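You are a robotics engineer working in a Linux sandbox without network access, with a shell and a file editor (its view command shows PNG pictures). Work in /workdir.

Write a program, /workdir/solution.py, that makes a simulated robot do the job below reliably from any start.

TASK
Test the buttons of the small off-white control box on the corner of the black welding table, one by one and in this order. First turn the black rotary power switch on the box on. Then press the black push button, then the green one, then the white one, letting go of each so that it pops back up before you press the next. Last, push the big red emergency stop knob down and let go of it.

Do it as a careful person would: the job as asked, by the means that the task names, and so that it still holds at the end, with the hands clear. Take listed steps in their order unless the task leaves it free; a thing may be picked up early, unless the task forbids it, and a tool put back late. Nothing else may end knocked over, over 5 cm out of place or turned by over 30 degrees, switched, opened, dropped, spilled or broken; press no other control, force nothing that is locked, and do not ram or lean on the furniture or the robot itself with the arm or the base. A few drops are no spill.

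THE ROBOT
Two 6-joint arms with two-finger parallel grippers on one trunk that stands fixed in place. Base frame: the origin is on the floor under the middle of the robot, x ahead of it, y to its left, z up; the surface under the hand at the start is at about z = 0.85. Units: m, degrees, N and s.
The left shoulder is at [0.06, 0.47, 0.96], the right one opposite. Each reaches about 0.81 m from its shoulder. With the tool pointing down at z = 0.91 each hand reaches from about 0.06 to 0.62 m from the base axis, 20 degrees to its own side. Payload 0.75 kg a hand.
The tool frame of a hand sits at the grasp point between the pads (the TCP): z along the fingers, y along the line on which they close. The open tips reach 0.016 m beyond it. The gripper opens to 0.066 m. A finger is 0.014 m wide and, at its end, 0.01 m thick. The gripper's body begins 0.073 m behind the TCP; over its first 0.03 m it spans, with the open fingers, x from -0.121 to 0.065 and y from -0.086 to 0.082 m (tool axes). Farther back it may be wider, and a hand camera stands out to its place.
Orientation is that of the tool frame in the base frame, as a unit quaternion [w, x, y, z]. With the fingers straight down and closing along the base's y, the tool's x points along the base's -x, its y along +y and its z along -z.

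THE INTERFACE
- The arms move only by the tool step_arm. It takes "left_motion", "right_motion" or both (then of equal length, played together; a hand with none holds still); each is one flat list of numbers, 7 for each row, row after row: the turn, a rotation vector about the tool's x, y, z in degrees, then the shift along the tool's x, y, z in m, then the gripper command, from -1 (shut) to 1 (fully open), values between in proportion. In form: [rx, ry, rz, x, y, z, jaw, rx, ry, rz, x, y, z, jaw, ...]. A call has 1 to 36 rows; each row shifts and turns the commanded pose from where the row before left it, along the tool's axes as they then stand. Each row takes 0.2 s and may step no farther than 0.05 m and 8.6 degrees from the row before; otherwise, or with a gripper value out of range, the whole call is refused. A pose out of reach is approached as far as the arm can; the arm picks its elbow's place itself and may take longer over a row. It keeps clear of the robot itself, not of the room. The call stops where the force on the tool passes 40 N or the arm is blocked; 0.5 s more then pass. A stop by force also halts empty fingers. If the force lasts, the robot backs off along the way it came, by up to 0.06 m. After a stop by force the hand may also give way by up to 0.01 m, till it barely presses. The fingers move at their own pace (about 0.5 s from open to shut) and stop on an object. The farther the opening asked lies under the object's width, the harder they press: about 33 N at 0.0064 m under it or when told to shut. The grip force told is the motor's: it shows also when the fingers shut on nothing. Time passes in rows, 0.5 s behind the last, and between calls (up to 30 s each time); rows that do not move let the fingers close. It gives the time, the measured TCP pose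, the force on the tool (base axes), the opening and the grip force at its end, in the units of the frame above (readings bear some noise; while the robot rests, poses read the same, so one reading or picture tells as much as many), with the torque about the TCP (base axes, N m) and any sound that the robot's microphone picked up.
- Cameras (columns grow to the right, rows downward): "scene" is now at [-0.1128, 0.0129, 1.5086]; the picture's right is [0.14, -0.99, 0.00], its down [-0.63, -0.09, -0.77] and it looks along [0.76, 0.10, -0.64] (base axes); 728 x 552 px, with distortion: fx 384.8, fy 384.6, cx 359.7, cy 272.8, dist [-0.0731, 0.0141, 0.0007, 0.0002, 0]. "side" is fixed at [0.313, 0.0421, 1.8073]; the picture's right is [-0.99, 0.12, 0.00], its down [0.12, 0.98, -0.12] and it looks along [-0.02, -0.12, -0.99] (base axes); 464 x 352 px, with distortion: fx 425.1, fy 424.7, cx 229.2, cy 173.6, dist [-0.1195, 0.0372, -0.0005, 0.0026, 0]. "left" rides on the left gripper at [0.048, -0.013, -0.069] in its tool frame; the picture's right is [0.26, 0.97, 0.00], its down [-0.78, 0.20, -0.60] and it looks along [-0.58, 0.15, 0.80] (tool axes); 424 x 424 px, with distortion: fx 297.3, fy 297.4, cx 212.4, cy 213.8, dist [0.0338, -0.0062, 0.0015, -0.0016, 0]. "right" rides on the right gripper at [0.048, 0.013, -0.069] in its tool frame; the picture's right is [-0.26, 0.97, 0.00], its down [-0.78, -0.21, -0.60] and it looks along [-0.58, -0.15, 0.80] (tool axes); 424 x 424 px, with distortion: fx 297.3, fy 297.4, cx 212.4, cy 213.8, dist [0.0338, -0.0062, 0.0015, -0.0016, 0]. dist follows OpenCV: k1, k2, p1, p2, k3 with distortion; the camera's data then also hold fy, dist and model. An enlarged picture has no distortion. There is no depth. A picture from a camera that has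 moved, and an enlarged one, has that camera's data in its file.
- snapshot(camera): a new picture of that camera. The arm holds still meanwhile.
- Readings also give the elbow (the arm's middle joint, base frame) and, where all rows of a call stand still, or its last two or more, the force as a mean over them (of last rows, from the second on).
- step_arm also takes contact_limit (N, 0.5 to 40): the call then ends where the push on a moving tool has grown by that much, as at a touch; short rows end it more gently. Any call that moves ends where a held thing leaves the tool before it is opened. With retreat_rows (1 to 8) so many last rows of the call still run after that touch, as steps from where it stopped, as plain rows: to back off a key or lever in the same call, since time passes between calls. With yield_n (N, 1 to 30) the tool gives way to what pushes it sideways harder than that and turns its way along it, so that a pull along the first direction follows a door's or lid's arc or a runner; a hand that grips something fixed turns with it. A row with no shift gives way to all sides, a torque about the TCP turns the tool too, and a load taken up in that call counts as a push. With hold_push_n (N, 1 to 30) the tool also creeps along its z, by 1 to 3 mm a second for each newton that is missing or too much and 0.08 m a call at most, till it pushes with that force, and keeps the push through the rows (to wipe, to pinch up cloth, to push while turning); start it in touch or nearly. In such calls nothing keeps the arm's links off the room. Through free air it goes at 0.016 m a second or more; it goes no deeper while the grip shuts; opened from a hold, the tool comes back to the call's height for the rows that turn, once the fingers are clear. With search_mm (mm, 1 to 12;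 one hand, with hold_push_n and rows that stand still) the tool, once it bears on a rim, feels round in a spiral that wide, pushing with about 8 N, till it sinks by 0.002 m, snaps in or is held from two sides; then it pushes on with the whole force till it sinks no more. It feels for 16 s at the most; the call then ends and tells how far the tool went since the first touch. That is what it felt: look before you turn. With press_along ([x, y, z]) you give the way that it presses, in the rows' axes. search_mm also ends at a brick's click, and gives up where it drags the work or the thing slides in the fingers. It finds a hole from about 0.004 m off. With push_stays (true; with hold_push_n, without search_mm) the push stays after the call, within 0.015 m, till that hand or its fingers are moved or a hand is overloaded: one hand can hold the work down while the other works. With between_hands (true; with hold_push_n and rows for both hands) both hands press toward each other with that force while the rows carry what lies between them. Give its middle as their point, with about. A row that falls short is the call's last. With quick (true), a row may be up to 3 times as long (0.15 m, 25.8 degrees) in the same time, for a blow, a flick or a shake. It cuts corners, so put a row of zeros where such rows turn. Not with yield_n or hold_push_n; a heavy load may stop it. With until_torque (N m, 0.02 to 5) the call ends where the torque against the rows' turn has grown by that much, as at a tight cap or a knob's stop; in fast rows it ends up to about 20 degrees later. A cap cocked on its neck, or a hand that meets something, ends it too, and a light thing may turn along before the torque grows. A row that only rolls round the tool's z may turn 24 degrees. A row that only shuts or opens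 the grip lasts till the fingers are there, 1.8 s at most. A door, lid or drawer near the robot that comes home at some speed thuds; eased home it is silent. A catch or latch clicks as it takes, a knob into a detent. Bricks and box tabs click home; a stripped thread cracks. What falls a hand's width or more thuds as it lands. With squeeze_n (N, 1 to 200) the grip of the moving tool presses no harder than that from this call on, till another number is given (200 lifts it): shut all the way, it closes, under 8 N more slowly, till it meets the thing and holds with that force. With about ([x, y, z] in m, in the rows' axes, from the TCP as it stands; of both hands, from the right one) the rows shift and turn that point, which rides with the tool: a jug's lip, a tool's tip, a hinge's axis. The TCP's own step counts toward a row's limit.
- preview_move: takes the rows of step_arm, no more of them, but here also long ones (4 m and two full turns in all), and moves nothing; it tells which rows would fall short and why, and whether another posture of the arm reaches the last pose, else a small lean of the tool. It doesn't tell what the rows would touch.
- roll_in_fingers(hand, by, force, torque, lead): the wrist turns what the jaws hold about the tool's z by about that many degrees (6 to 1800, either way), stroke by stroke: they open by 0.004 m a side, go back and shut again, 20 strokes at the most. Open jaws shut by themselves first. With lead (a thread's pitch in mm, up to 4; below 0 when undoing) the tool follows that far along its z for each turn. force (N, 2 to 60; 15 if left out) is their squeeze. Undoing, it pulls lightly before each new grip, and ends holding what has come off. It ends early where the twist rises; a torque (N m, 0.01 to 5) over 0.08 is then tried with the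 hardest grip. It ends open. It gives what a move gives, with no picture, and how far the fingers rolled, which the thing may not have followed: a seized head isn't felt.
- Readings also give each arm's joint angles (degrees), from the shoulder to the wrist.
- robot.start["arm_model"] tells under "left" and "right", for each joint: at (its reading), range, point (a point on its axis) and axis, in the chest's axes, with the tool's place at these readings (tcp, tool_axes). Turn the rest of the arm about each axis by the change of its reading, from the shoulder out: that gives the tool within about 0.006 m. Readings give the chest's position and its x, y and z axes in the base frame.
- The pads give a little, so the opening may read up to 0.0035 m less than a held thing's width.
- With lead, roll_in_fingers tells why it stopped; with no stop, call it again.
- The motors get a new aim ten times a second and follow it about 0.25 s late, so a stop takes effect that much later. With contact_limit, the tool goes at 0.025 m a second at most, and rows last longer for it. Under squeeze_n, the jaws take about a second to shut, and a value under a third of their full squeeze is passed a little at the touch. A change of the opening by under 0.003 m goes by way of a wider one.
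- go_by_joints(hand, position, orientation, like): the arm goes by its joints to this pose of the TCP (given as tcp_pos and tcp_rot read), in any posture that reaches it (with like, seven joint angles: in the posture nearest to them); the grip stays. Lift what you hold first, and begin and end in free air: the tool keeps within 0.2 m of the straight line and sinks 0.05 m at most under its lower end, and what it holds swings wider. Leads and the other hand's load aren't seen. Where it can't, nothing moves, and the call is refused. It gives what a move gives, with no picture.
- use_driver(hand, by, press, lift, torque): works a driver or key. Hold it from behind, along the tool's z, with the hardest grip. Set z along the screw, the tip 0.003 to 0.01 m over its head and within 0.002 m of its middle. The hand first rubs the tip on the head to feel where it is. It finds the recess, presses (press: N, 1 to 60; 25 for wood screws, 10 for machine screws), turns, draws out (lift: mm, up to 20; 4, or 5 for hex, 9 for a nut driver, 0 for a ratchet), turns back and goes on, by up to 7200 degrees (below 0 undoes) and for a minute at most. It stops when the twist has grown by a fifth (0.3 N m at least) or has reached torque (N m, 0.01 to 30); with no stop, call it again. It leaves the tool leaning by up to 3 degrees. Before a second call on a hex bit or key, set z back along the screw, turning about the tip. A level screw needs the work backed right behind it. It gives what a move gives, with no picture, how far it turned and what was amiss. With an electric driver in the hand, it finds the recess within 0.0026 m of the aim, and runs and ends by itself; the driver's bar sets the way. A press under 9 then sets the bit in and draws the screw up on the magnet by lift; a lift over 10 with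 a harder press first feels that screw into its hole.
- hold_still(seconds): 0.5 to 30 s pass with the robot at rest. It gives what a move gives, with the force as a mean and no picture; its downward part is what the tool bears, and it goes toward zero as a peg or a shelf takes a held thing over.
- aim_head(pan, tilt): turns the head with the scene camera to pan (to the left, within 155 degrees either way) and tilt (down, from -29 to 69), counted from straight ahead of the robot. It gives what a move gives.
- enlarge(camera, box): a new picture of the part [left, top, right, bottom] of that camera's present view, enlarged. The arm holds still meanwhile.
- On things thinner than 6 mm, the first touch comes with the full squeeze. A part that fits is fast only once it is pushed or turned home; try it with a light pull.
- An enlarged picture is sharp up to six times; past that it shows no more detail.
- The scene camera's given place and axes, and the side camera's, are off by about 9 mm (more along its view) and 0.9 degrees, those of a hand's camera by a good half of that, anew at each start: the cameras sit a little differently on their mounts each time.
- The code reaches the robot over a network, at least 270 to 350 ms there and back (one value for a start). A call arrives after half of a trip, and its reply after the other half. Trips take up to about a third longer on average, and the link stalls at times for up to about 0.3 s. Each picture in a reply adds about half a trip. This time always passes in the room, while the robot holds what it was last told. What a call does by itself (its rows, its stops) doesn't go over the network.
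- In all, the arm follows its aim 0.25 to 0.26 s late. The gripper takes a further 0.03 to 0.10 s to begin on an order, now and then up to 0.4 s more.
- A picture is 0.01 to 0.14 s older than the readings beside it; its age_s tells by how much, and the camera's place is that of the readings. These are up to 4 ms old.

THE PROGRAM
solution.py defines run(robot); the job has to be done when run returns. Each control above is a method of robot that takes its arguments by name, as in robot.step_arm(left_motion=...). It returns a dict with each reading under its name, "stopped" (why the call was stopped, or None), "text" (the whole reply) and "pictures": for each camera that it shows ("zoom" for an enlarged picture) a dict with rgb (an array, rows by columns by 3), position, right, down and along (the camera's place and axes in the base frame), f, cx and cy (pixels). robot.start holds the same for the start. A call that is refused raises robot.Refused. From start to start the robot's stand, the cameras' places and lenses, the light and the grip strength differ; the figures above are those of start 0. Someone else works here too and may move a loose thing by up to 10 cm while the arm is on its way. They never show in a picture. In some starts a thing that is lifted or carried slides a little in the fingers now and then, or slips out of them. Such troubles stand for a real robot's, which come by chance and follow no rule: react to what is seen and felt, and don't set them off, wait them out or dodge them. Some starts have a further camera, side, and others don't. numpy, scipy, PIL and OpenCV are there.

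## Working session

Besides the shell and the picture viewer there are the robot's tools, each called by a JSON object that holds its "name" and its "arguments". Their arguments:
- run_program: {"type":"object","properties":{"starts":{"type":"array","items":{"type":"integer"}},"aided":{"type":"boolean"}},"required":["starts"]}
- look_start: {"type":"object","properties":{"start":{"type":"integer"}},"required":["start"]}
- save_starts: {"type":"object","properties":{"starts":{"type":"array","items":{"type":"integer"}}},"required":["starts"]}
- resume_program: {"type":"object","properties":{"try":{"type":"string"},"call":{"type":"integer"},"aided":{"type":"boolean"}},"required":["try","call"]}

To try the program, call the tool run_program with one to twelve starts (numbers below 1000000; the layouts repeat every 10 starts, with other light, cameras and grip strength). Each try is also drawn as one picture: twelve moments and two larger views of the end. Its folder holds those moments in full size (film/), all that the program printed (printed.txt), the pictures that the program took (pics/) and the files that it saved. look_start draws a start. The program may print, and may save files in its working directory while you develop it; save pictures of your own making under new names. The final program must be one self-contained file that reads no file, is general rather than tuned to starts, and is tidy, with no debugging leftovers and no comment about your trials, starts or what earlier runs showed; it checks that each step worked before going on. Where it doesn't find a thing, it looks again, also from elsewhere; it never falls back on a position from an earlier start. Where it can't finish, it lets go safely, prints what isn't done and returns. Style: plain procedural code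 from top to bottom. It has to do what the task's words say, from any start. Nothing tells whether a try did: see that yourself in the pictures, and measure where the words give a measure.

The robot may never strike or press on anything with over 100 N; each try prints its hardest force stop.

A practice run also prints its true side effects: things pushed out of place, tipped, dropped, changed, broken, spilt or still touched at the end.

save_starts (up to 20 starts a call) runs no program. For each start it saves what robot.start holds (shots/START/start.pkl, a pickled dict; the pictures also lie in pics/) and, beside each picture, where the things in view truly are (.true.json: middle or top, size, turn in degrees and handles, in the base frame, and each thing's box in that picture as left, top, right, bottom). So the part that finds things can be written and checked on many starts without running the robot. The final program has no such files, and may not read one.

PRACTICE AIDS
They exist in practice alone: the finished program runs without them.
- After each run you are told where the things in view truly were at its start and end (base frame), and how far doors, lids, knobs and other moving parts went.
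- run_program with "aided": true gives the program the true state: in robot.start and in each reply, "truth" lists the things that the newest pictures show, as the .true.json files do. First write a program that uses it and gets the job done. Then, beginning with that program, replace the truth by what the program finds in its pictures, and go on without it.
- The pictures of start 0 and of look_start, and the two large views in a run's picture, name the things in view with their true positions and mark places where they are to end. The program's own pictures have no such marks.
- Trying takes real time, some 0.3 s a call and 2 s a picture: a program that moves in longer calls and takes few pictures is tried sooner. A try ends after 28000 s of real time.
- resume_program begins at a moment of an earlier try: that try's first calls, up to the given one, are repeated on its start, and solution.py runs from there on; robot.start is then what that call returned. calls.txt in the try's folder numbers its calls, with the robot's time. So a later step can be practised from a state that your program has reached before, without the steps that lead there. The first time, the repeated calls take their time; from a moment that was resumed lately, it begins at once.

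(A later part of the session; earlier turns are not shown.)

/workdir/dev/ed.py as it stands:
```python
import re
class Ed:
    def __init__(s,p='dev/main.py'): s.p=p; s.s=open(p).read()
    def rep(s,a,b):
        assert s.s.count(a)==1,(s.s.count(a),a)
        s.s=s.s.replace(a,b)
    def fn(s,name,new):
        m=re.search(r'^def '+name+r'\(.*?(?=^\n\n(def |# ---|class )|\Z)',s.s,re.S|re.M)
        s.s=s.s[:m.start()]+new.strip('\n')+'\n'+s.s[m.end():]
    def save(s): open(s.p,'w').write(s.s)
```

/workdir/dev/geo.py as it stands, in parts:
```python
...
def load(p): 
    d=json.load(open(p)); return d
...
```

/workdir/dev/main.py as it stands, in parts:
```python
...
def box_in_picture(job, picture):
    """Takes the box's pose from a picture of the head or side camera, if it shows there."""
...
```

{"name": "save_starts", "arguments": {"starts": [40,41,42,43,44,45,46,47,48,49,50,51,52,53,54,55,56,57,58,59]}}

```text
shots/40: start.pkl, pics/000_scene.true.json, pics/000_right.true.json, pics/000_left.true.json, pics/000_side.true.json
shots/41: start.pkl, pics/000_scene.true.json, pics/000_right.true.json, pics/000_left.true.json, pics/000_side.true.json
shots/42: start.pkl, pics/000_scene.true.json, pics/000_right.true.json, pics/000_left.true.json, pics/000_side.true.json
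shots/43: start.pkl, pics/000_scene.true.json, pics/000_right.true.json, pics/000_left.true.json, pics/000_side.true.json
shots/44: start.pkl, pics/000_scene.true.json, pics/000_right.true.json, pics/000_left.true.json, pics/000_side.true.json
shots/45: start.pkl, pics/000_scene.true.json, pics/000_right.true.json, pics/000_left.true.json, pics/000_side.true.json
shots/46: start.pkl, pics/000_scene.true.json, pics/000_right.true.json, pics/000_left.true.json, pics/000_side.true.json
shots/47: start.pkl, pics/000_scene.true.json, pics/000_right.true.json, pics/000_left.true.json, pics/000_side.true.json
shots/48: start.pkl, pics/000_scene.true.json, pics/000_right.true.json, pics/000_left.true.json, pics/000_side.true.json
shots/49: start.pkl, pics/000_scene.true.json, pics/000_right.true.json, pics/000_left.true.json, pics/000_side.true.json
shots/50: start.pkl, pics/000_scene.true.json, pics/000_right.true.json, pics/000_left.true.json, pics/000_side.true.json
shots/51: start.pkl, pics/000_scene.true.json, pics/000_right.true.json, pics/000_left.true.json, pics/000_side.true.json
shots/52: start.pkl, pics/000_scene.true.json, pics/000_right.true.json, pics/000_left.true.json, pics/000_side.true.json
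shots/53: start.pkl, pics/000_scene.true.json, pics/000_right.true.json, pics/000_left.true.json, pics/000_side.true.json
shots/54: start.pkl, pics/000_scene.true.json, pics/000_right.true.json, pics/000_left.true.json, pics/000_side.true.json
shots/55: start.pkl, pics/000_scene.true.json, pics/000_right.true.json, pics/000_left.true.json, pics/000_side.true.json
shots/56: start.pkl, pics/000_scene.true.json, pics/000_right.true.json, pics/000_left.true.json, pics/000_side.true.json
shots/57: start.pkl, pics/000_scene.true.json, pics/000_right.true.json, pics/000_left.true.json, pics/000_side.true.json
shots/58: start.pkl, pics/000_scene.true.json, pics/000_right.true.json, pics/000_left.true.json, pics/000_side.true.json
shots/59: start.pkl, pics/000_scene.true.json, pics/000_right.true.json, pics/000_left.true.json, pics/000_side.true.json
```

```bash
cd /workdir && sed -i "s/'later', max(float(np.abs(vec('change',l)).max()) for l in \(.*\)\[1:\]))/'later', max([0]+[float(np.abs(vec('change',l)).max()) for l in \1[1:]]))/" dev/rep.py && python dev/rep.py 009 | grep -E "==|turn|maxF|grip"; cat > dev/scenetest.py <<'EOF'
import sys,pickle,json,numpy as np
sys.path.insert(0,'dev')
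import main as m
np.set_printoptions(precision=0,suppress=True)
E=[];starts=[];bad=[]
for k in range(60):
    st=pickle.load(open(f'shots/{k}/start.pkl','rb'))
    T=[t for c in ('scene','side') if c in st['pictures'] for t in json.load(open(f'shots/{k}/pics/000_{c}.true.json'))['things'] if 'switch' in t['name']][0]
    starts.append(st['left_tcp_pos']+st['right_tcp_pos']+T['pivot'])
    for cam in ('scene','side'):
        if cam not in st['pictures']: continue
        for name,g in (('plain',(1,1,1)),('dark',(.55,.55,.55)),('warm',(1.2,1,.75)),('cold',(.78,1,1.22)),('bright',(1.45,1.45,1.45))):
            if cam=='side' and name!='plain': continue
            p=dict(st['pictures'][cam]); p['rgb']=np.clip(p['rgb']*np.array(g),0,255).astype(np.uint8)
            job={'angle':0.0}
            if m.box_in_picture(job,p):
                E.append((cam,name,1000*(job['origin']-T['pivot']),np.degrees(np.arctan2(job['rot'][1,0],job['rot'][0,0]))))
            else: bad.append((k,cam,name))
for key in sorted({e[:2] for e in E}):
    a=np.array([e[2] for e in E if e[:2]==key]); y=np.array([e[3] for e in E if e[:2]==key])
    print(key,len(a),'std',a.std(0),'max',abs(a).max(0),'yaw max %.1f'%abs(y).max())
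print('missed',[b for b in bad if b[1]=='scene'], 'side missed',len([b for b in bad if b[1]=='side']))
s=np.array(starts)*1000; print(s.min(0),s.max(0))
EOF
python dev/scenetest.py
```

```text
== 009_start7 FAULT box hidden
  change at turn [[0.6, -0.8, 0.3], [-0.2, -0.0, 0.1], [-0.1, -0.3, 0.2]] later 0
  grip [[-0.9, -0.3, 14.3], [-0.6, -0.4, 14.2], [-0.5, 0.8, 12.4], [-0.1, -0.1, 12.7]] w 0.009 22.5 Tz ['-0.05', '0.11', '-0.02', '0.22']
  maxF 38 stops [] end 169.5
== 009_start8 FAULT box hidden
  change at turn [[-1.1, 1.6, -0.0], [0.2, -1.1, -0.3], [0.2, 1.1, 0.2]] later 0
  grip [[0.9, -0.3, 11.6], [0.6, -0.2, 11.5], [1.2, -0.4, 14.3], [1.2, -0.2, 14.3]] w 0.0088 26.2 Tz ['-0.01', '0.04', '-0.06', '0.29']
  maxF 31 stops [] end 177.3
== 009_start9 FAULT box hidden
  change at turn [[-0.6, 0.0, 0.2], [0.2, -0.2, -0.2], [-0.3, 0.1, 0.4]] later 0
  grip [[-0.9, -0.5, 8.7], [-2.1, 0.0, 8.9], [-0.4, 1.0, 14.2], [-0.1, 0.9, 14.4]] w 0.0088 31.0 Tz ['-0.05', '0.03', '0.01', '0.11']
  maxF 35 stops [] end 169.5
('scene', 'bright') 60 std [9. 9. 9.] max [20. 23. 23.] yaw max 2.9
('scene', 'cold') 60 std [9. 9. 9.] max [19. 23. 22.] yaw max 2.7
('scene', 'dark') 60 std [9. 9. 9.] max [19. 23. 23.] yaw max 2.4
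('scene', 'plain') 60 std [9. 9. 9.] max [20. 23. 23.] yaw max 2.5
('scene', 'warm') 55 std [ 9.  9. 10.] max [20. 23. 23.] yaw max 2.5
('side', 'plain') 60 std [6. 6. 5.] max [13. 16. 15.] yaw max 0.7
missed [(6, 'scene', 'warm'), (28, 'scene', 'warm'), (29, 'scene', 'warm'), (31, 'scene', 'warm'), (51, 'scene', 'warm')] side missed 0
[ 253.   86. 1160.  253. -471. 1158.  440.   55.  906.] [ 308.  199. 1185.  310.  -71. 1161.  490.  105.  906.]
```

```bash
cd /workdir && python - <<'EOF'
import sys; sys.path.insert(0,'dev')
from ed import Ed
e=Ed()
e.rep('''    hue, saturation, value = np.moveaxis(cv2.cvtColor(view["rgb"], cv2.COLOR_RGB2HSV), 2, 0)
''','''    white = np.maximum(np.percentile(view["rgb"], 92, axis=(0, 1)), 1)
    balanced = np.clip(view["rgb"] * white.mean() / white, 0, 255).astype(np.uint8)
    hue, saturation, value = np.moveaxis(cv2.cvtColor(balanced, cv2.COLOR_RGB2HSV), 2, 0)
''')
e.save()
EOF
python dev/scenetest.py; cat dev/main.py dev/hooks.py > solution.py
```

```text
('scene', 'bright') 60 std [9. 9. 9.] max [20. 23. 23.] yaw max 2.7
('scene', 'cold') 60 std [9. 9. 9.] max [19. 23. 22.] yaw max 2.6
('scene', 'dark') 60 std [9. 9. 9.] max [19. 23. 23.] yaw max 2.3
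('scene', 'plain') 60 std [9. 9. 9.] max [20. 23. 23.] yaw max 2.5
('scene', 'warm') 60 std [9. 9. 9.] max [20. 23. 23.] yaw max 2.5
('side', 'plain') 60 std [6. 6. 5.] max [13. 16. 15.] yaw max 0.7
missed [] side missed 0
[ 253.   86. 1160.  253. -471. 1158.  440.   55.  906.] [ 308.  199. 1185.  310.  -71. 1161.  490.  105.  906.]
```

{"name": "run_program", "arguments": {"starts": [1000,1001,1002,1003,1004,1005,1006,1007,1008,1009]}}

```text
start 1000: the program ran to its end; ended at 120 s after 86 calls; force stops 0; side effects: none; picture: runs/012_start1000/film.png
truly, at the start (base frame, m): axis power switch middle [0.44, 0.055, 0.915], turned to 0.0 degrees (shut 0.0, open 90.0); axis near button middle [0.385, 0.062, 0.91], slid to -0.0 (shut 0.0, open 0.004); axis home button middle [0.385, 0.012, 0.91], slid to -0.0 (shut 0.0, open 0.004); axis far button middle [0.385, -0.038, 0.91], slid to -0.0 (shut 0.0, open 0.004); emergency stop knob middle [0.44, -0.116, 0.932], slid to 0.0 (shut 0.0, open 0.007)
truly, at the end (base frame, m): axis power switch middle [0.44, 0.055, 0.915], turned to 90.0 degrees (shut 0.0, open 90.0); axis near button middle [0.385, 0.062, 0.91], slid to -0.0 (shut 0.0, open 0.004); axis home button middle [0.385, 0.012, 0.91], slid to -0.0 (shut 0.0, open 0.004); axis far button middle [0.385, -0.038, 0.91], slid to -0.0 (shut 0.0, open 0.004); emergency stop knob middle [0.44, -0.116, 0.925], slid to 0.007 (shut 0.0, open 0.007)
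truly, parts that move: axis power switch turns from 0 (shut) to 90 (open) degrees: 0 at the start, 0 to 90 on the way, 90 at the end; axis near button slides from 0 (shut) to 4 (open) mm: -0 at the start, -0 to 4 on the way, -0 at the end; axis home button slides from 0 (shut) to 4 (open) mm: -0 at the start, -0 to 4 on the way, -0 at the end; axis far button slides from 0 (shut) to 4 (open) mm: -0 at the start, -0 to 4 on the way, -0 at the end; emergency stop knob slides from 0 (shut) to 7 (open) mm: 0 at the start, 0 to 7 on the way, 7 at the end; axis carriage slides from 0 (shut) to 1300 (open) mm: -194.4 at the start, -194.4 to -180.4 on the way, -180.4 at the end
done: power switch
done: black button
done: green button
done: white button
done: emergency stop

start 1001: the program ran to its end; ended at 135 s after 98 calls; force stops 0; side effects: none; picture: runs/012_start1001/film.png
truly, at the start (base frame, m): axis power switch middle [0.49, 0.105, 0.915], turned to 0.0 degrees (shut 0.0, open 90.0); axis near button middle [0.435, 0.112, 0.91], slid to -0.0 (shut 0.0, open 0.004); axis home button middle [0.435, 0.062, 0.91], slid to -0.0 (shut 0.0, open 0.004); axis far button middle [0.435, 0.012, 0.91], slid to -0.0 (shut 0.0, open 0.004); emergency stop knob middle [0.49, -0.067, 0.932], slid to 0.0 (shut 0.0, open 0.007)
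truly, at the end (base frame, m): axis power switch middle [0.49, 0.105, 0.915], turned to 90.0 degrees (shut 0.0, open 90.0); axis near button middle [0.435, 0.112, 0.91], slid to -0.0 (shut 0.0, open 0.004); axis home button middle [0.435, 0.062, 0.91], slid to -0.0 (shut 0.0, open 0.004); axis far button middle [0.435, 0.012, 0.91], slid to -0.0 (shut 0.0, open 0.004); emergency stop knob middle [0.49, -0.067, 0.925], slid to 0.007 (shut 0.0, open 0.007)
truly, parts that move: axis power switch turns from 0 (shut) to 90 (open) degrees: 0 at the start, 0 to 90 on the way, 90 at the end; axis near button slides from 0 (shut) to 4 (open) mm: -0 at the start, -0 to 4 on the way, -0 at the end; axis home button slides from 0 (shut) to 4 (open) mm: -0 at the start, -0 to 4 on the way, -0 at the end; axis far button slides from 0 (shut) to 4 (open) mm: -0 at the start, -0 to 4 on the way, -0 at the end; emergency stop knob slides from 0 (shut) to 7 (open) mm: 0 at the start, 0 to 7 on the way, 7 at the end; axis carriage slides from 0 (shut) to 1300 (open) mm: -194.4 at the start, -194.4 to -194.4 on the way, -194.4 at the end
done: power switch
done: black button
done: green button
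done: white button
done: emergency stop

start 1002: the program ran to its end; ended at 117 s after 87 calls; force stops 0; side effects: none; picture: runs/012_start1002/film.png
truly, at the start (base frame, m): axis power switch middle [0.44, 0.105, 0.915], turned to 0.0 degrees (shut 0.0, open 90.0); axis near button middle [0.385, 0.112, 0.91], slid to -0.0 (shut 0.0, open 0.004); axis home button middle [0.385, 0.062, 0.91], slid to -0.0 (shut 0.0, open 0.004); axis far button middle [0.385, 0.012, 0.91], slid to -0.0 (shut 0.0, open 0.004); emergency stop knob middle [0.44, -0.067, 0.932], slid to 0.0 (shut 0.0, open 0.007)
truly, at the end (base frame, m): axis power switch middle [0.44, 0.105, 0.915], turned to 90.0 degrees (shut 0.0, open 90.0); axis near button middle [0.385, 0.112, 0.91], slid to -0.0 (shut 0.0, open 0.004); axis home button middle [0.385, 0.062, 0.91], slid to -0.0 (shut 0.0, open 0.004); axis far button middle [0.385, 0.012, 0.91], slid to -0.0 (shut 0.0, open 0.004); emergency stop knob middle [0.44, -0.067, 0.925], slid to 0.007 (shut 0.0, open 0.007)
truly, parts that move: axis power switch turns from 0 (shut) to 90 (open) degrees: 0 at the start, 0 to 90 on the way, 90 at the end; axis near button slides from 0 (shut) to 4 (open) mm: -0 at the start, -0 to 4 on the way, -0 at the end; axis home button slides from 0 (shut) to 4 (open) mm: -0 at the start, -0 to 4 on the way, -0 at the end; axis far button slides from 0 (shut) to 4 (open) mm: -0 at the start, -0 to 4 on the way, -0 at the end; emergency stop knob slides from 0 (shut) to 7 (open) mm: 0 at the start, 0 to 7 on the way, 7 at the end; axis carriage slides from 0 (shut) to 1300 (open) mm: -194.4 at the start, -194.4 to -172.8 on the way, -172.8 at the end
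done: power switch
done: black button
done: green button
done: white button
done: emergency stop

start 1003: the program ran to its end; ended at 116 s after 84 calls; force stops 0; side effects: none; picture: runs/012_start1003/film.png
truly, at the start (base frame, m): axis power switch middle [0.44, 0.055, 0.915], turned to 0.0 degrees (shut 0.0, open 90.0); axis near button middle [0.385, 0.062, 0.91], slid to -0.0 (shut 0.0, open 0.004); axis home button middle [0.385, 0.012, 0.91], slid to -0.0 (shut 0.0, open 0.004); axis far button middle [0.385, -0.038, 0.91], slid to -0.0 (shut 0.0, open 0.004); emergency stop knob middle [0.44, -0.117, 0.932], slid to 0.0 (shut 0.0, open 0.007)
truly, at the end (base frame, m): axis power switch middle [0.44, 0.055, 0.915], turned to 90.0 degrees (shut 0.0, open 90.0); axis near button middle [0.385, 0.062, 0.91], slid to -0.0 (shut 0.0, open 0.004); axis home button middle [0.385, 0.012, 0.91], slid to -0.0 (shut 0.0, open 0.004); axis far button middle [0.385, -0.038, 0.91], slid to -0.0 (shut 0.0, open 0.004); emergency stop knob middle [0.44, -0.117, 0.925], slid to 0.007 (shut 0.0, open 0.007)
truly, parts that move: axis power switch turns from 0 (shut) to 90 (open) degrees: 0 at the start, 0 to 90 on the way, 90 at the end; axis near button slides from 0 (shut) to 4 (open) mm: -0 at the start, -0 to 4 on the way, -0 at the end; axis home button slides from 0 (shut) to 4 (open) mm: -0 at the start, -0 to 4 on the way, -0 at the end; axis far button slides from 0 (shut) to 4 (open) mm: -0 at the start, -0 to 4 on the way, -0 at the end; emergency stop knob slides from 0 (shut) to 7 (open) mm: 0 at the start, 0 to 7 on the way, 7 at the end; axis carriage slides from 0 (shut) to 1300 (open) mm: -194.3 at the start,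 -194.4 to -194.3 on the way, -194.4 at the end
done: power switch
done: black button
done: green button
done: white button
done: emergency stop

start 1004: the program ran to its end; ended at 115 s after 83 calls; force stops 0; side effects: none; picture: runs/012_start1004/film.png
truly, at the start (base frame, m): axis power switch middle [0.49, 0.105, 0.915], turned to 0.0 degrees (shut 0.0, open 90.0); axis near button middle [0.435, 0.112, 0.91], slid to -0.0 (shut 0.0, open 0.004); axis home button middle [0.435, 0.062, 0.91], slid to -0.0 (shut 0.0, open 0.004); axis far button middle [0.435, 0.012, 0.91], slid to -0.0 (shut 0.0, open 0.004); emergency stop knob middle [0.49, -0.067, 0.932], slid to 0.0 (shut 0.0, open 0.007)
truly, at the end (base frame, m): axis power switch middle [0.49, 0.105, 0.915], turned to 90.0 degrees (shut 0.0, open 90.0); axis near button middle [0.435, 0.112, 0.91], slid to -0.0 (shut 0.0, open 0.004); axis home button middle [0.435, 0.062, 0.91], slid to -0.0 (shut 0.0, open 0.004); axis far button middle [0.435, 0.012, 0.91], slid to -0.0 (shut 0.0, open 0.004); emergency stop knob middle [0.49, -0.067, 0.925], slid to 0.007 (shut 0.0, open 0.007)
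truly, parts that move: axis power switch turns from 0 (shut) to 90 (open) degrees: 0 at the start, 0 to 90 on the way, 90 at the end; axis near button slides from 0 (shut) to 4 (open) mm: -0 at the start, -0 to 4 on the way, -0 at the end; axis home button slides from 0 (shut) to 4 (open) mm: -0 at the start, -0 to 4 on the way, -0 at the end; axis far button slides from 0 (shut) to 4 (open) mm: -0 at the start, -0 to 4 on the way, -0 at the end; emergency stop knob slides from 0 (shut) to 7 (open) mm: 0 at the start, 0 to 7 on the way, 7 at the end; axis carriage slides from 0 (shut) to 1300 (open) mm: -194.4 at the start, -194.4 to -146.2 on the way, -146.2 at the end
done: power switch
done: black button
done: green button
done: white button
done: emergency stop

start 1005: the program ran to its end; ended at 118 s after 89 calls; force stops 0; side effects: none; picture: runs/012_start1005/film.png
truly, at the start (base frame, m): axis power switch middle [0.44, 0.105, 0.915], turned to 0.0 degrees (shut 0.0, open 90.0); axis near button middle [0.385, 0.112, 0.91], slid to -0.0 (shut 0.0, open 0.004); axis home button middle [0.385, 0.062, 0.91], slid to -0.0 (shut 0.0, open 0.004); axis far button middle [0.385, 0.012, 0.91], slid to -0.0 (shut 0.0, open 0.004); emergency stop knob middle [0.44, -0.067, 0.932], slid to 0.0 (shut 0.0, open 0.007)
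truly, at the end (base frame, m): axis power switch middle [0.44, 0.105, 0.915], turned to 90.0 degrees (shut 0.0, open 90.0); axis near button middle [0.385, 0.112, 0.91], slid to -0.0 (shut 0.0, open 0.004); axis home button middle [0.385, 0.062, 0.91], slid to -0.0 (shut 0.0, open 0.004); axis far button middle [0.385, 0.012, 0.91], slid to -0.0 (shut 0.0, open 0.004); emergency stop knob middle [0.44, -0.067, 0.925], slid to 0.007 (shut 0.0, open 0.007)
truly, parts that move: axis power switch turns from 0 (shut) to 90 (open) degrees: 0 at the start, 0 to 90 on the way, 90 at the end; axis near button slides from 0 (shut) to 4 (open) mm: -0 at the start, -0 to 4 on the way, -0 at the end; axis home button slides from 0 (shut) to 4 (open) mm: -0 at the start, -0 to 4 on the way, -0 at the end; axis far button slides from 0 (shut) to 4 (open) mm: -0 at the start, -0 to 4 on the way, -0 at the end; emergency stop knob slides from 0 (shut) to 7 (open) mm: 0 at the start, 0 to 7 on the way, 7 at the end; axis carriage slides from 0 (shut) to 1300 (open) mm: -194.4 at the start, -194.4 to -162.6 on the way, -162.6 at the end
done: power switch
done: black button
done: green button
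done: white button
done: emergency stop

start 1006: the program ran to its end; ended at 115 s after 86 calls; force stops 0; side effects: none; picture: runs/012_start1006/film.png
truly, at the start (base frame, m): axis power switch middle [0.44, 0.055, 0.915], turned to 0.0 degrees (shut 0.0, open 90.0); axis near button middle [0.385, 0.062, 0.91], slid to -0.0 (shut 0.0, open 0.004); axis home button middle [0.385, 0.012, 0.91], slid to -0.0 (shut 0.0, open 0.004); axis far button middle [0.385, -0.038, 0.91], slid to -0.0 (shut 0.0, open 0.004); emergency stop knob middle [0.44, -0.117, 0.932], slid to 0.0 (shut 0.0, open 0.007)
truly, at the end (base frame, m): axis power switch middle [0.44, 0.055, 0.915], turned to 90.0 degrees (shut 0.0, open 90.0); axis near button middle [0.385, 0.062, 0.91], slid to -0.0 (shut 0.0, open 0.004); axis home button middle [0.385, 0.012, 0.91], slid to -0.0 (shut 0.0, open 0.004); axis far button middle [0.385, -0.038, 0.91], slid to -0.0 (shut 0.0, open 0.004); emergency stop knob middle [0.44, -0.117, 0.925], slid to 0.007 (shut 0.0, open 0.007)
truly, parts that move: axis power switch turns from 0 (shut) to 90 (open) degrees: 0 at the start, 0 to 90 on the way, 90 at the end; axis near button slides from 0 (shut) to 4 (open) mm: -0 at the start, -0 to 4 on the way, -0 at the end; axis home button slides from 0 (shut) to 4 (open) mm: -0 at the start, -0 to 4 on the way, -0 at the end; axis far button slides from 0 (shut) to 4 (open) mm: -0 at the start, -0 to 4 on the way, -0 at the end; emergency stop knob slides from 0 (shut) to 7 (open) mm: 0 at the start, 0 to 7 on the way, 7 at the end; axis carriage slides from 0 (shut) to 1300 (open) mm: -194.4 at the start, -194.4 to -176.2 on the way, -176.2 at the end
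done: power switch
done: black button
done: green button
done: white button
done: emergency stop

start 1007: the program ran to its end; ended at 115 s after 86 calls; force stops 0; side effects: none; picture: runs/012_start1007/film.png
truly, at the start (base frame, m): axis power switch middle [0.49, 0.105, 0.915], turned to 0.0 degrees (shut 0.0, open 90.0); axis near button middle [0.435, 0.112, 0.91], slid to -0.0 (shut 0.0, open 0.004); axis home button middle [0.435, 0.062, 0.91], slid to -0.0 (shut 0.0, open 0.004); axis far button middle [0.435, 0.012, 0.91], slid to -0.0 (shut 0.0, open 0.004); emergency stop knob middle [0.49, -0.066, 0.932], slid to 0.0 (shut 0.0, open 0.007)
truly, at the end (base frame, m): axis power switch middle [0.49, 0.105, 0.915], turned to 90.0 degrees (shut 0.0, open 90.0); axis near button middle [0.435, 0.112, 0.91], slid to -0.0 (shut 0.0, open 0.004); axis home button middle [0.435, 0.062, 0.91], slid to -0.0 (shut 0.0, open 0.004); axis far button middle [0.435, 0.012, 0.91], slid to -0.0 (shut 0.0, open 0.004); emergency stop knob middle [0.49, -0.066, 0.932], slid to 0.0 (shut 0.0, open 0.007)
truly, parts that move: axis power switch turns from 0 (shut) to 90 (open) degrees: 0 at the start, 0 to 90 on the way, 90 at the end; axis near button slides from 0 (shut) to 4 (open) mm: -0 at the start, -0 to 4 on the way, -0 at the end; axis home button slides from 0 (shut) to 4 (open) mm: -0 at the start, -0 to 4 on the way, -0 at the end; axis far button slides from 0 (shut) to 4 (open) mm: -0 at the start, -0 to 0.4 on the way, -0 at the end; emergency stop knob slides from 0 (shut) to 7 (open) mm: 0 at the start, 0 to 0 on the way, 0 at the end; axis carriage slides from 0 (shut) to 1300 (open) mm: -194.4 at the start, -194.4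 to -194.4 on the way, -194.4 at the end
done: power switch
done: black button
done: green button
stopped at the white button: it does not go down. Not done: white button, emergency stop

start 1008: the program ran to its end; ended at 125 s after 90 calls; force stops 0; side effects: none; picture: runs/012_start1008/film.png
truly, at the start (base frame, m): axis power switch middle [0.44, 0.105, 0.915], turned to 0.0 degrees (shut 0.0, open 90.0); axis near button middle [0.385, 0.112, 0.91], slid to -0.0 (shut 0.0, open 0.004); axis home button middle [0.385, 0.062, 0.91], slid to -0.0 (shut 0.0, open 0.004); axis far button middle [0.385, 0.012, 0.91], slid to -0.0 (shut 0.0, open 0.004); emergency stop knob middle [0.44, -0.066, 0.932], slid to 0.0 (shut 0.0, open 0.007)
truly, at the end (base frame, m): axis power switch middle [0.44, 0.105, 0.915], turned to 89.8 degrees (shut 0.0, open 90.0); axis near button middle [0.385, 0.112, 0.91], slid to -0.0 (shut 0.0, open 0.004); axis home button middle [0.385, 0.062, 0.91], slid to -0.0 (shut 0.0, open 0.004); axis far button middle [0.385, 0.012, 0.91], slid to -0.0 (shut 0.0, open 0.004); emergency stop knob middle [0.44, -0.066, 0.925], slid to 0.007 (shut 0.0, open 0.007)
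truly, parts that move: axis power switch turns from 0 (shut) to 90 (open) degrees: 0 at the start, 0 to 89.8 on the way, 89.8 at the end; axis near button slides from 0 (shut) to 4 (open) mm: -0 at the start, -0 to 4 on the way, -0 at the end; axis home button slides from 0 (shut) to 4 (open) mm: -0 at the start, -0 to 4 on the way, -0 at the end; axis far button slides from 0 (shut) to 4 (open) mm: -0 at the start, -0 to 4 on the way, -0 at the end; emergency stop knob slides from 0 (shut) to 7 (open) mm: 0 at the start, 0 to 7 on the way, 7 at the end; axis carriage slides from 0 (shut) to 1300 (open) mm: -194.4 at the start, -194.4 to -167.8 on the way, -167.8 at the end
done: power switch
done: black button
done: green button
done: white button
done: emergency stop

start 1009: the program ran to its end; ended at 122 s after 87 calls; force stops 0; side effects: none; picture: runs/012_start1009/film.png
truly, at the start (base frame, m): axis power switch middle [0.44, 0.055, 0.915], turned to 0.0 degrees (shut 0.0, open 90.0); axis near button middle [0.385, 0.062, 0.91], slid to -0.0 (shut 0.0, open 0.004); axis home button middle [0.385, 0.012, 0.91], slid to -0.0 (shut 0.0, open 0.004); axis far button middle [0.385, -0.038, 0.91], slid to -0.0 (shut 0.0, open 0.004); emergency stop knob middle [0.44, -0.117, 0.932], slid to 0.0 (shut 0.0, open 0.007)
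truly, at the end (base frame, m): axis power switch middle [0.44, 0.055, 0.915], turned to 90.0 degrees (shut 0.0, open 90.0); axis near button middle [0.385, 0.062, 0.91], slid to -0.0 (shut 0.0, open 0.004); axis home button middle [0.385, 0.012, 0.91], slid to -0.0 (shut 0.0, open 0.004); axis far button middle [0.385, -0.038, 0.91], slid to -0.0 (shut 0.0, open 0.004); emergency stop knob middle [0.44, -0.117, 0.925], slid to 0.007 (shut 0.0, open 0.007)
truly, parts that move: axis power switch turns from 0 (shut) to 90 (open) degrees: 0 at the start, 0 to 90 on the way, 90 at the end; axis near button slides from 0 (shut) to 4 (open) mm: -0 at the start, -0 to 4 on the way, -0 at the end; axis home button slides from 0 (shut) to 4 (open) mm: -0 at the start, -0 to 4 on the way, -0 at the end; axis far button slides from 0 (shut) to 4 (open) mm: -0 at the start, -0 to 4 on the way, -0 at the end; emergency stop knob slides from 0 (shut) to 7 (open) mm: 0 at the start, 0 to 7 on the way, 7 at the end; axis carriage slides from 0 (shut) to 1300 (open) mm: -194.4 at the start, -194.4 to -160 on the way, -160 at the end
done: power switch
done: black button
done: green button
done: white button
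done: emergency stop
```

```bash
cd /workdir && python dev/rep.py 010
```

```text
(no output)
```

```bash
cd /workdir && python dev/rep.py 012; sed -n '/PRESS ((-0.055, -0.093)/,$p' runs/012_start1007/trace.txt | cut -c1-200
```

```text
== 012_start1000 scene True [434.5  65.7 895.8] -0.5
  fingers [ 7.7 -1.1 -3.2] q 0.42 | [ 7.9 -1.1 -3.8] q 0.97 | [ 7.9 -1.1 -3.9] q 0.97 | [ 1.1 -4.8 -1.9] q 0.44 | [ 1.1 -4.9 -1.8] q 0.77 | [ 1.2 -4.9 -2.1] q 0.88
  looks l0.91 l0.94 l0.81 l0.88 l0.98 l0.87 l0.91 r0.97 r0.98 r0.99 r0.99 r0.95 blade ['-1.0', '90.0']
  change at turn [[-0.4, 1.4, -0.0]] later 1.6
  grip [[0.4, -0.4, 12.7], [0.4, -0.3, 12.8]] w 0.009 25.9 Tz ['-0.01', '0.34']
  bottoms [[-54.5, 5.8, 4.0], [-55.0, -43.9, 3.0], [-54.9, -93.1, 3.8], [0.1, -172.7, 28.6]]
  maxF 34 stops [] end 118.8
== 012_start1001 scene True [490.8 114.9 904.9] 0.2
  fingers [-12.9  -4.3  18.6] q 0.22 | [ 0.5 -2.7 -8.9] q 0.81 | [ 0.6 -2.7 -8.9] q 0.96 | [-9.4  1.3 10.3] q 0.04 | [-2.5  0.7 -3.4] q 0.56 | [-2.3  0.8 -3.6] q 0.82
  looks l0.94 l0.95 l0.76 l0.87 l0.99 l0.87 l0.92 l0.83 l0.85 r0.98 r0.94 r0.92 r0.96 blade ['0.0', '90.0']
  change at turn [[-0.8, 0.4, -0.2]] later 6.5
  grip [[-0.4, 0.8, 11.3], [0.1, 0.3, 11.2]] w 0.0099 33.4 Tz ['0.04', '0.35']
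  bottoms [[-53.4, 6.8, 3.8], [-55.8, -43.5, 4.2], [-56.2, -91.0, 46.9], [-55.0, -92.8, -2.2], [0.8, -172.1, 31.3]]
  maxF 37 stops [] end 134.4
== 012_start1002 scene True [433.2 119.6 908.3] 0.0
  fingers [ 3.2 -2.3 -4.4] q 0.77 | [ 3.3 -2.3 -4.4] q 0.84 | [ 3.3 -2.3 -4.3] q 0.85 | [-8.2 -3.1 14.2] q 0.16 | [-4.2 -3.1  5.7] q 0.79 | [-4.1 -3.1  5.6] q 0.92
  looks l0.93 l0.93 l0.87 l0.88 l0.98 l0.88 l0.91 l0.94 r0.98 r0.98 r0.98 r0.95 blade ['-1.0', '90.0']
  change at turn [[-1.3, -0.1, 0.2]] later 0.7
  grip [[-0.8, -0.7, 13.8], [-2.7, 1.2, 13.8]] w 0.0085 32.8 Tz ['-0.08', '0.14']
  bottoms [[-54.4, 5.9, 5.6], [-55.6, -42.9, 5.4], [-55.6, -92.8, 5.6], [0.4, -171.7, 29.1]]
  maxF 32 stops [] end 116.8
== 012_start1003 scene True [434.2  57.9 901.5] -0.5
  fingers [ 0.  -0.9 15.6] q 0.71 | [ 0.1 -0.9 15.3] q 0.98 | [ 0.2 -0.9 15.3] q 0.98 | [-4.1 -3.5 11.8] q 0.63 | [-4.1 -3.6 11.6] q 0.83 | [-4.  -3.5 11.7] q 0.94
  looks l0.94 l0.92 l0.81 l0.89 l0.98 l0.89 l0.85 r0.98 r1.00 r0.99 r0.99 r0.94 blade ['0.0', '90.0']
  change at turn [[0.7, 1.2, 0.4]] later 1.4
  grip [[1.3, 0.3, 13.9], [2.0, -0.7, 14.5]] w 0.0093 26.4 Tz ['-0.03', '0.29']
  bottoms [[-54.8, 6.4, 3.7], [-54.8, -43.7, 3.7], [-54.6, -92.7, 4.7], [0.9, -172.2, 29.9]]
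  maxF 31 stops [] end 115.5
== 012_start1004 scene True [486.8 110.4 903.8] 0.1
  fingers [-5.8  4.5 10.3] q 0.23 | [-3.5  4.4  4.9] q 0.70 | [-3.4  4.4  4.6] q 0.92 | [-13.6  -2.5  23.7] q 0.20 | [-3.1 -2.6  1.6] q 0.71 | [-3.1 -2.5  1.3] q 0.84
  looks l0.94 l0.93 l0.77 l0.89 l0.98 l0.85 l0.83 l0.94 r0.98 r0.96 r0.92 r0.97 blade ['0.0', '90.0']
  change at turn [[-2.1, 1.4, 0.2]] later 1.2
  grip [[0.8, 1.1, 15.2], [0.7, 1.2, 15.1]] w 0.0098 33.4 Tz ['0.0', '0.43']
  bottoms [[-52.7, 7.4, 4.9], [-54.2, -43.5, 4.9], [-53.3, -94.2, 5.5], [1.4, -171.4, 30.6]]
  maxF 37 stops [] end 114.8
== 012_start1005 scene True [448.9 118.7 898.7] 0.6
  fingers [ 7.  -1.8 -5.5] q 0.24 | [ 6.9 -1.9 -5.9] q 0.89 | [ 6.9 -1.9 -5.9] q 0.89 | [ 6.7 -1.4  5.8] q 0.34 | [ 6.4 -1.4  5.7] q 0.83 | [ 6.4 -1.4  5.7] q 0.91
  looks l0.88 l0.91 l0.77 l0.89 l0.99 l0.83 l0.92 l0.95 r0.94 r0.98 r0.99 r0.95 blade ['0.0', '91.0']
  change at turn [[0.3, 1.0, 0.0]] later 0.7
  grip [[-0.2, 0.2, 12.6], [0.2, -0.2, 12.5]] w 0.009 32.9 Tz ['0.02', '0.4']
  bottoms [[-54.7, 5.4, 5.5], [-55.3, -42.9, 5.7], [-55.0, -92.6, 5.4], [1.4, -172.0, 30.8]]
  maxF 34 stops [] end 117.9
== 012_start1006 scene True [430.6  60.2 918.2] 0.9
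  fingers [-2.2 -2.3 11.3] q 0.30 | [-2.  -2.2 10.8] q 0.85 | [-2.  -2.2 10.8] q 0.98 | [-3.9 -1.7  5.5] q 0.41 | [-3.8 -1.8  5.5] q 0.89 | [-3.8 -1.8  5.4] q 0.88
  looks l0.82 l0.96 l0.76 l0.89 l0.96 l0.90 l0.81 r0.99 r0.99 r0.99 r0.99 r0.94 blade ['0.0', '90.0']
  change at turn [[-1.4, 0.6, -0.1]] later 2.2
  grip [[0.6, 1.9, 10.6], [1.1, 1.6, 10.7]] w 0.0095 33.2 Tz ['-0.17', '0.19']
  bottoms [[-53.5, 5.6, 4.0], [-54.5, -43.7, 4.0], [-55.6, -92.0, 4.1], [-0.2, -170.5, 29.5]]
  maxF 32 stops [] end 113.9
== 012_start1007 scene True [498.9 105.7 906.7] 1.6
  fingers [-11.3   3.9  27.5] q 0.16 | [0.4 3.8 1.2] q 0.68 | [0.5 3.9 1.1] q 0.91
  looks l0.94 l0.95 l0.78 l0.88 l0.99 l0.85 l0.78 l0.83 l0.76 l0.76 blade ['0.0', '90.0']
  change at turn [[-0.0, 1.4, 0.3]] later 12.3
  grip [[1.2, -1.0, 13.9], [0.8, -0.5, 14.0]] w 0.009 29.4 Tz ['-0.1', '0.15']
  bottoms [[-55.3, 6.5, 3.5], [-55.0, -43.8, 2.8]]
  maxF 35 stops [] end 114.8
== 012_start1008 scene True [443.9  93.9 891. ] 0.9
  fingers [4.5 2.3 1.8] q 0.43 | [4.6 2.4 1.7] q 0.95 | [4.7 2.4 1.5] q 0.93 | [-9.2 -0.7 17.4] q 0.12 | [-5.3 -0.9  8.9] q 0.92 | [-5.3 -0.9  8.7] q 0.90
  looks l0.93 l0.92 l0.76 l0.91 l1.00 l0.87 l0.79 l0.94 r0.98 r0.98 r0.98 r0.94 blade ['0.0', '90.0']
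  change at turn [[-0.1, 0.3, 0.5]] later 3.1
  grip [[-0.3, -0.1, 14.7], [-0.5, 0.2, 14.6]] w 0.0088 33.5 Tz ['-0.12', '0.05']
  bottoms [[-55.0, 6.5, 3.4], [-54.8, -44.0, 3.3], [-55.0, -93.3, 0.3], [2.0, -172.1, 29.7]]
  maxF 31 stops [] end 124.2
== 012_start1009 scene True [447.4  63.2 897.8] 1.3
  fingers [ 7.2 -2.8 -3.8] q 0.31 | [ 8.6 -2.6 -7.7] q 0.80 | [ 8.7 -2.6 -7.8] q 0.83 | [-9.5 -0.4 16.3] q 0.15 | [-1.7 -0.7 -0.9] q 0.82 | [-1.6 -0.7 -1. ] q 0.91
  looks l0.93 l0.94 l0.79 l0.86 l0.98 l0.83 l0.91 r0.99 r0.99 r0.99 r0.99 r0.94 blade ['-1.0', '89.0']
  change at turn [[-1.9, 1.1, 0.1]] later 3.8
  grip [[0.2, 0.2, 12.6], [-1.4, 1.5, 12.8]] w 0.0096 32.5 Tz ['-0.06', '0.11']
  bottoms [[-54.1, 6.3, 4.3], [-54.7, -43.8, 4.7], [-55.0, -92.1, 4.0], [0.1, -171.0, 29.0]]
  maxF 37 stops [] end 121.0
PRESS ((-0.055, -0.093), 0.008, 0.004)
  step l 64.3 d [  2.2 -47.2   6.8] [-5.2 -7.5 -0.2] -> tip [-54.7 -91.2  66.9] F [-18.8, 24.3, -8.6] 32 Tz -0.01 w 0.0328 0.0 elb 37.7   
  look l q 0.83 tip [-50.7 -93.4  54.7] origin [484.5 105.8 919.1] change [-4.   2.1 12.3] lean [-2.7 -2.3 -0.2] 
  step l 67.6 d [0 0 0] [0. 0. 0.] -> tip [-51.  -96.   55.3] F [-4.1, 5.3, 1.2] 7 Tz 0.01 w 0.0002 23.5 elb 37.4   
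  step l 68.9 d [ -2.9   2.  -15.9] [0. 0. 0.] -> tip [-52.6 -94.2  20.7] F [21.3, -26.0, 5.2] 34 Tz -0.07 w 0.0002 23.3 elb 43.7   
  step l 69.9 d [ 0.  0. -5.] [0. 0. 0.] -> tip [-52.9 -93.7  14.6] F [21.9, -27.3, 5.1] 35 Tz -0.01 w 0.0002 23.3 elb 45.0   
  step l 71.0 d [ 0.  0. -5.] [0. 0. 0.] -> tip [-52.6 -94.3  10.9] F [21.5, -25.2, 4.4] 33 Tz -0.05 w 0.0002 23.9 elb 45.7   
  step l 72.2 d [ 0.  0. -5.] [0. 0. 0.] -> tip [-52.9 -94.    5.2] F [16.7, -20.3, 3.0] 26 Tz -0.02 w 0.0002 23.7 elb 46.9   
  step l 73.3 d [ 0.  0. -5.] [0. 0. 0.] -> tip [-52.8 -94.2   1.7] F [20.3, -25.7, 3.7] 33 Tz -0.01 w 0.0002 24.0 elb 47.6   
  step l 74.3 d [ 0.  0. -5.] [0. 0. 0.] -> tip [-53.2 -93.6  -4.2] F [20.2, -27.0, 3.9] 34 Tz -0.01 w 0.0002 22.9 elb 48.8   
  step l 76.0 d [ 0.   0.  62.2] [0. 0. 0.] -> tip [-54.5 -92.   68.5] F [-15.4, 18.8, -9.4] 26 Tz 0.04 w 0.0002 23.7 elb 35.3   
  step l 77.5 d [ -0.2  -1.  -10.5] [ 0.8 -0.3 -1.9] -> tip [-53.8 -94.5  65.2] F [6.1, -7.9, 6.3] 12 Tz -0.06 w 0.0332 0.1 elb 36.0   
  look l q 0.76 tip [-53.9 -95.3  57.4] origin [484.6 106.6 926.9] change [0.1 0.8 7.8] lean [-4.  -4.8 -1.3] 
  step l 81.5 d [0 0 0] [0. 0. 0.] -> tip [-54.1 -94.6  56.9] F [-3.8, 4.4, -1.0] 6 Tz -0.04 w 0.0003 23.4 elb 36.0   
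  step l 82.7 d [ -0.7   1.1 -16.6] [0. 0. 0.] -> tip [-54.5 -93.7  27.4] F [19.4, -23.7, 5.9] 31 Tz -0.02 w 0.0003 23.4 elb 41.4   
  step l 83.8 d [-0.4  0.5 -3.3] [0. 0. 0.] -> tip [-54.4 -93.8  23.3] F [19.7, -24.8, 6.8] 32 Tz 0.04 w 0.0003 23.2 elb 42.2   
  step l 84.8 d [-0.4  0.6 -3. ] [0. 0. 0.] -> tip [-55.3 -92.4  15.8] F [21.6, -27.3, 5.6] 35 Tz -0.04 w 0.0003 23.3 elb 44.1   
  step l 85.9 d [ 0.  0. -5.] [0. 0. 0.] -> tip [-55.5 -92.   11.3] F [21.4, -26.9, 5.3] 35 Tz 0.04 w 0.0003 23.7 elb 45.3   
  step l 87.0 d [ 0.  0. -5.] [0. 0. 0.] -> tip [-55.5 -92.    6.7] F [21.4, -26.9, 3.9] 35 Tz -0.01 w 0.0003 23.2 elb 46.4   
  step l 88.2 d [ 0.  0. -5.] [0. 0. 0.] -> tip [-56.1 -91.4   1.2] F [17.4, -21.7, 2.1] 28 Tz 0.02 w 0.0003 23.4 elb 47.8   
  step l 89.3 d [ 0.  0. -5.] [0. 0. 0.] -> tip [-55.5 -92.2  -0.7] F [19.0, -23.9, 4.3] 31 Tz 0.04 w 0.0003 23.1 elb 48.3   
  step l 90.3 d [ 0.  0. -5.] [0. 0. 0.] -> tip [-55.5 -92.3  -4.6] F [18.0, -23.4, 3.3] 30 Tz -0.06 w 0.0003 23.5 elb 49.0   
  step l 92.0 d [ 0.   0.  62.6] [0. 0. 0.] -> tip [-56.5 -90.9  74.4] F [-20.2, 24.9, -11.4] 34 Tz 0.03 w 0.0003 23.9 elb 33.6   
  step l 93.5 d [  1.6  -1.7 -16.4] [ 0.3 -1.  -1.4] -> tip [-54.4 -93.8  45.4] F [17.5, -22.1, 9.1] 30 Tz -0.02 w 0.0331 0.1 elb 38.9   
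  look l q 0.76 tip [-53.9 -97.   47.9] origin [484.  109.8 924.5] change [-0.5  3.2 -2.5] lean [-2.9 -4.5 -0.8] 
  step l 97.0 d [0 0 0] [0. 0. 0.] -> tip [-54.1 -96.3  42.9] F [19.4, -24.7, 7.1] 32 Tz -0.05 w 0.0001 23.9 elb 40.0   
  step l 98.4 d [ -0.7   2.3 -10.3] [0. 0. 0.] -> tip [-54.6 -95.3  30.2] F [15.1, -20.9, 2.9] 26 Tz 0.08 w 0.0001 23.7 elb 43.2   
  step l 99.5 d [-0.3  1.6 -4.6] [0. 0. 0.] -> tip [-54.8 -94.6  25.4] F [22.5, -26.8, 4.8] 35 Tz 0.08 w 0.0001 23.9 elb 45.0   
  step l 100.5 d [-0.2  1.1 -3. ] [0. 0. 0.] -> tip [-54.8 -93.1  22.5] F [21.4, -25.8, 6.0] 34 Tz 0.02 w 0.0001 23.3 elb 46.2   
  step l 101.8 d [-0.1  0.1 -3. ] [0. 0. 0.] -> tip [-54.9 -92.2  19.7] F [12.6, -16.5, 0.3] 21 Tz 0.02 w 0.0001 23.4 elb 47.3   
  step l 102.8 d [ 0.  0. -5.] [0. 0. 0.] -> tip [-54.5 -92.7  17.1] F [20.4, -23.4, 5.5] 32 Tz 0.03 w 0.0001 23.7 elb 47.9   
  step l 103.9 d [ 0.  0. -5.] [0. 0. 0.] -> tip [-54.3 -92.8  12.6] F [18.5, -24.5, 5.0] 31 Tz 0.05 w 0.0001 23.5 elb 48.8   
  step l 105.0 d [ 0.  0. -5.] [0. 0. 0.] -> tip [-54.6 -92.3   7.4] F [19.1, -23.4, 4.3] 31 Tz 0.0 w 0.0001 22.9 elb 49.8   
  step l 106.0 d [ 0.  0. -5.] [0. 0. 0.] -> tip [-54.5 -92.7   2.6] F [18.6, -22.5, 3.3] 29 Tz 0.04 w 0.0001 23.2 elb 50.8   
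  step l 107.1 d [ 0.  0. -5.] [0. 0. 0.] -> tip [-54.4 -92.3  -1.7] F [17.4, -22.4, 3.2] 29 Tz -0.01 w 0.0001 23.2 elb 51.7   
  step l 108.1 d [ 0.  0. -5.] [0. 0. 0.] -> tip [-53.9 -92.8  -4.9] F [16.1, -19.3, 3.7] 25 Tz -0.01 w 0.0001 23.8 elb 52.4   
  step l 109.8 d [ 0.   0.  62.9] [0. 0. 0.] -> tip [-55.8 -91.   60. ] F [-13.0, 14.4, -9.6] 22 Tz -0.01 w 0.0001 23.1 elb 40.1   
  step l 111.2 d [ 0.  0. 80.] [0. 0. 0.] -> tip [-57.4 -88.7 118.7] F [-5.3, 5.5, -0.2] 8 Tz 0.02 w 0.0001 23.4 elb 13.2   
  step l 114.8 d [-136.8  387.4  101.3] [ 8.  11.5  2.8] -> tip [-182.4  302.   215.6] F [10.6, -4.3, 8.3] 14 Tz 0.06 w 0.0001 23.6 elb 91.3   
```

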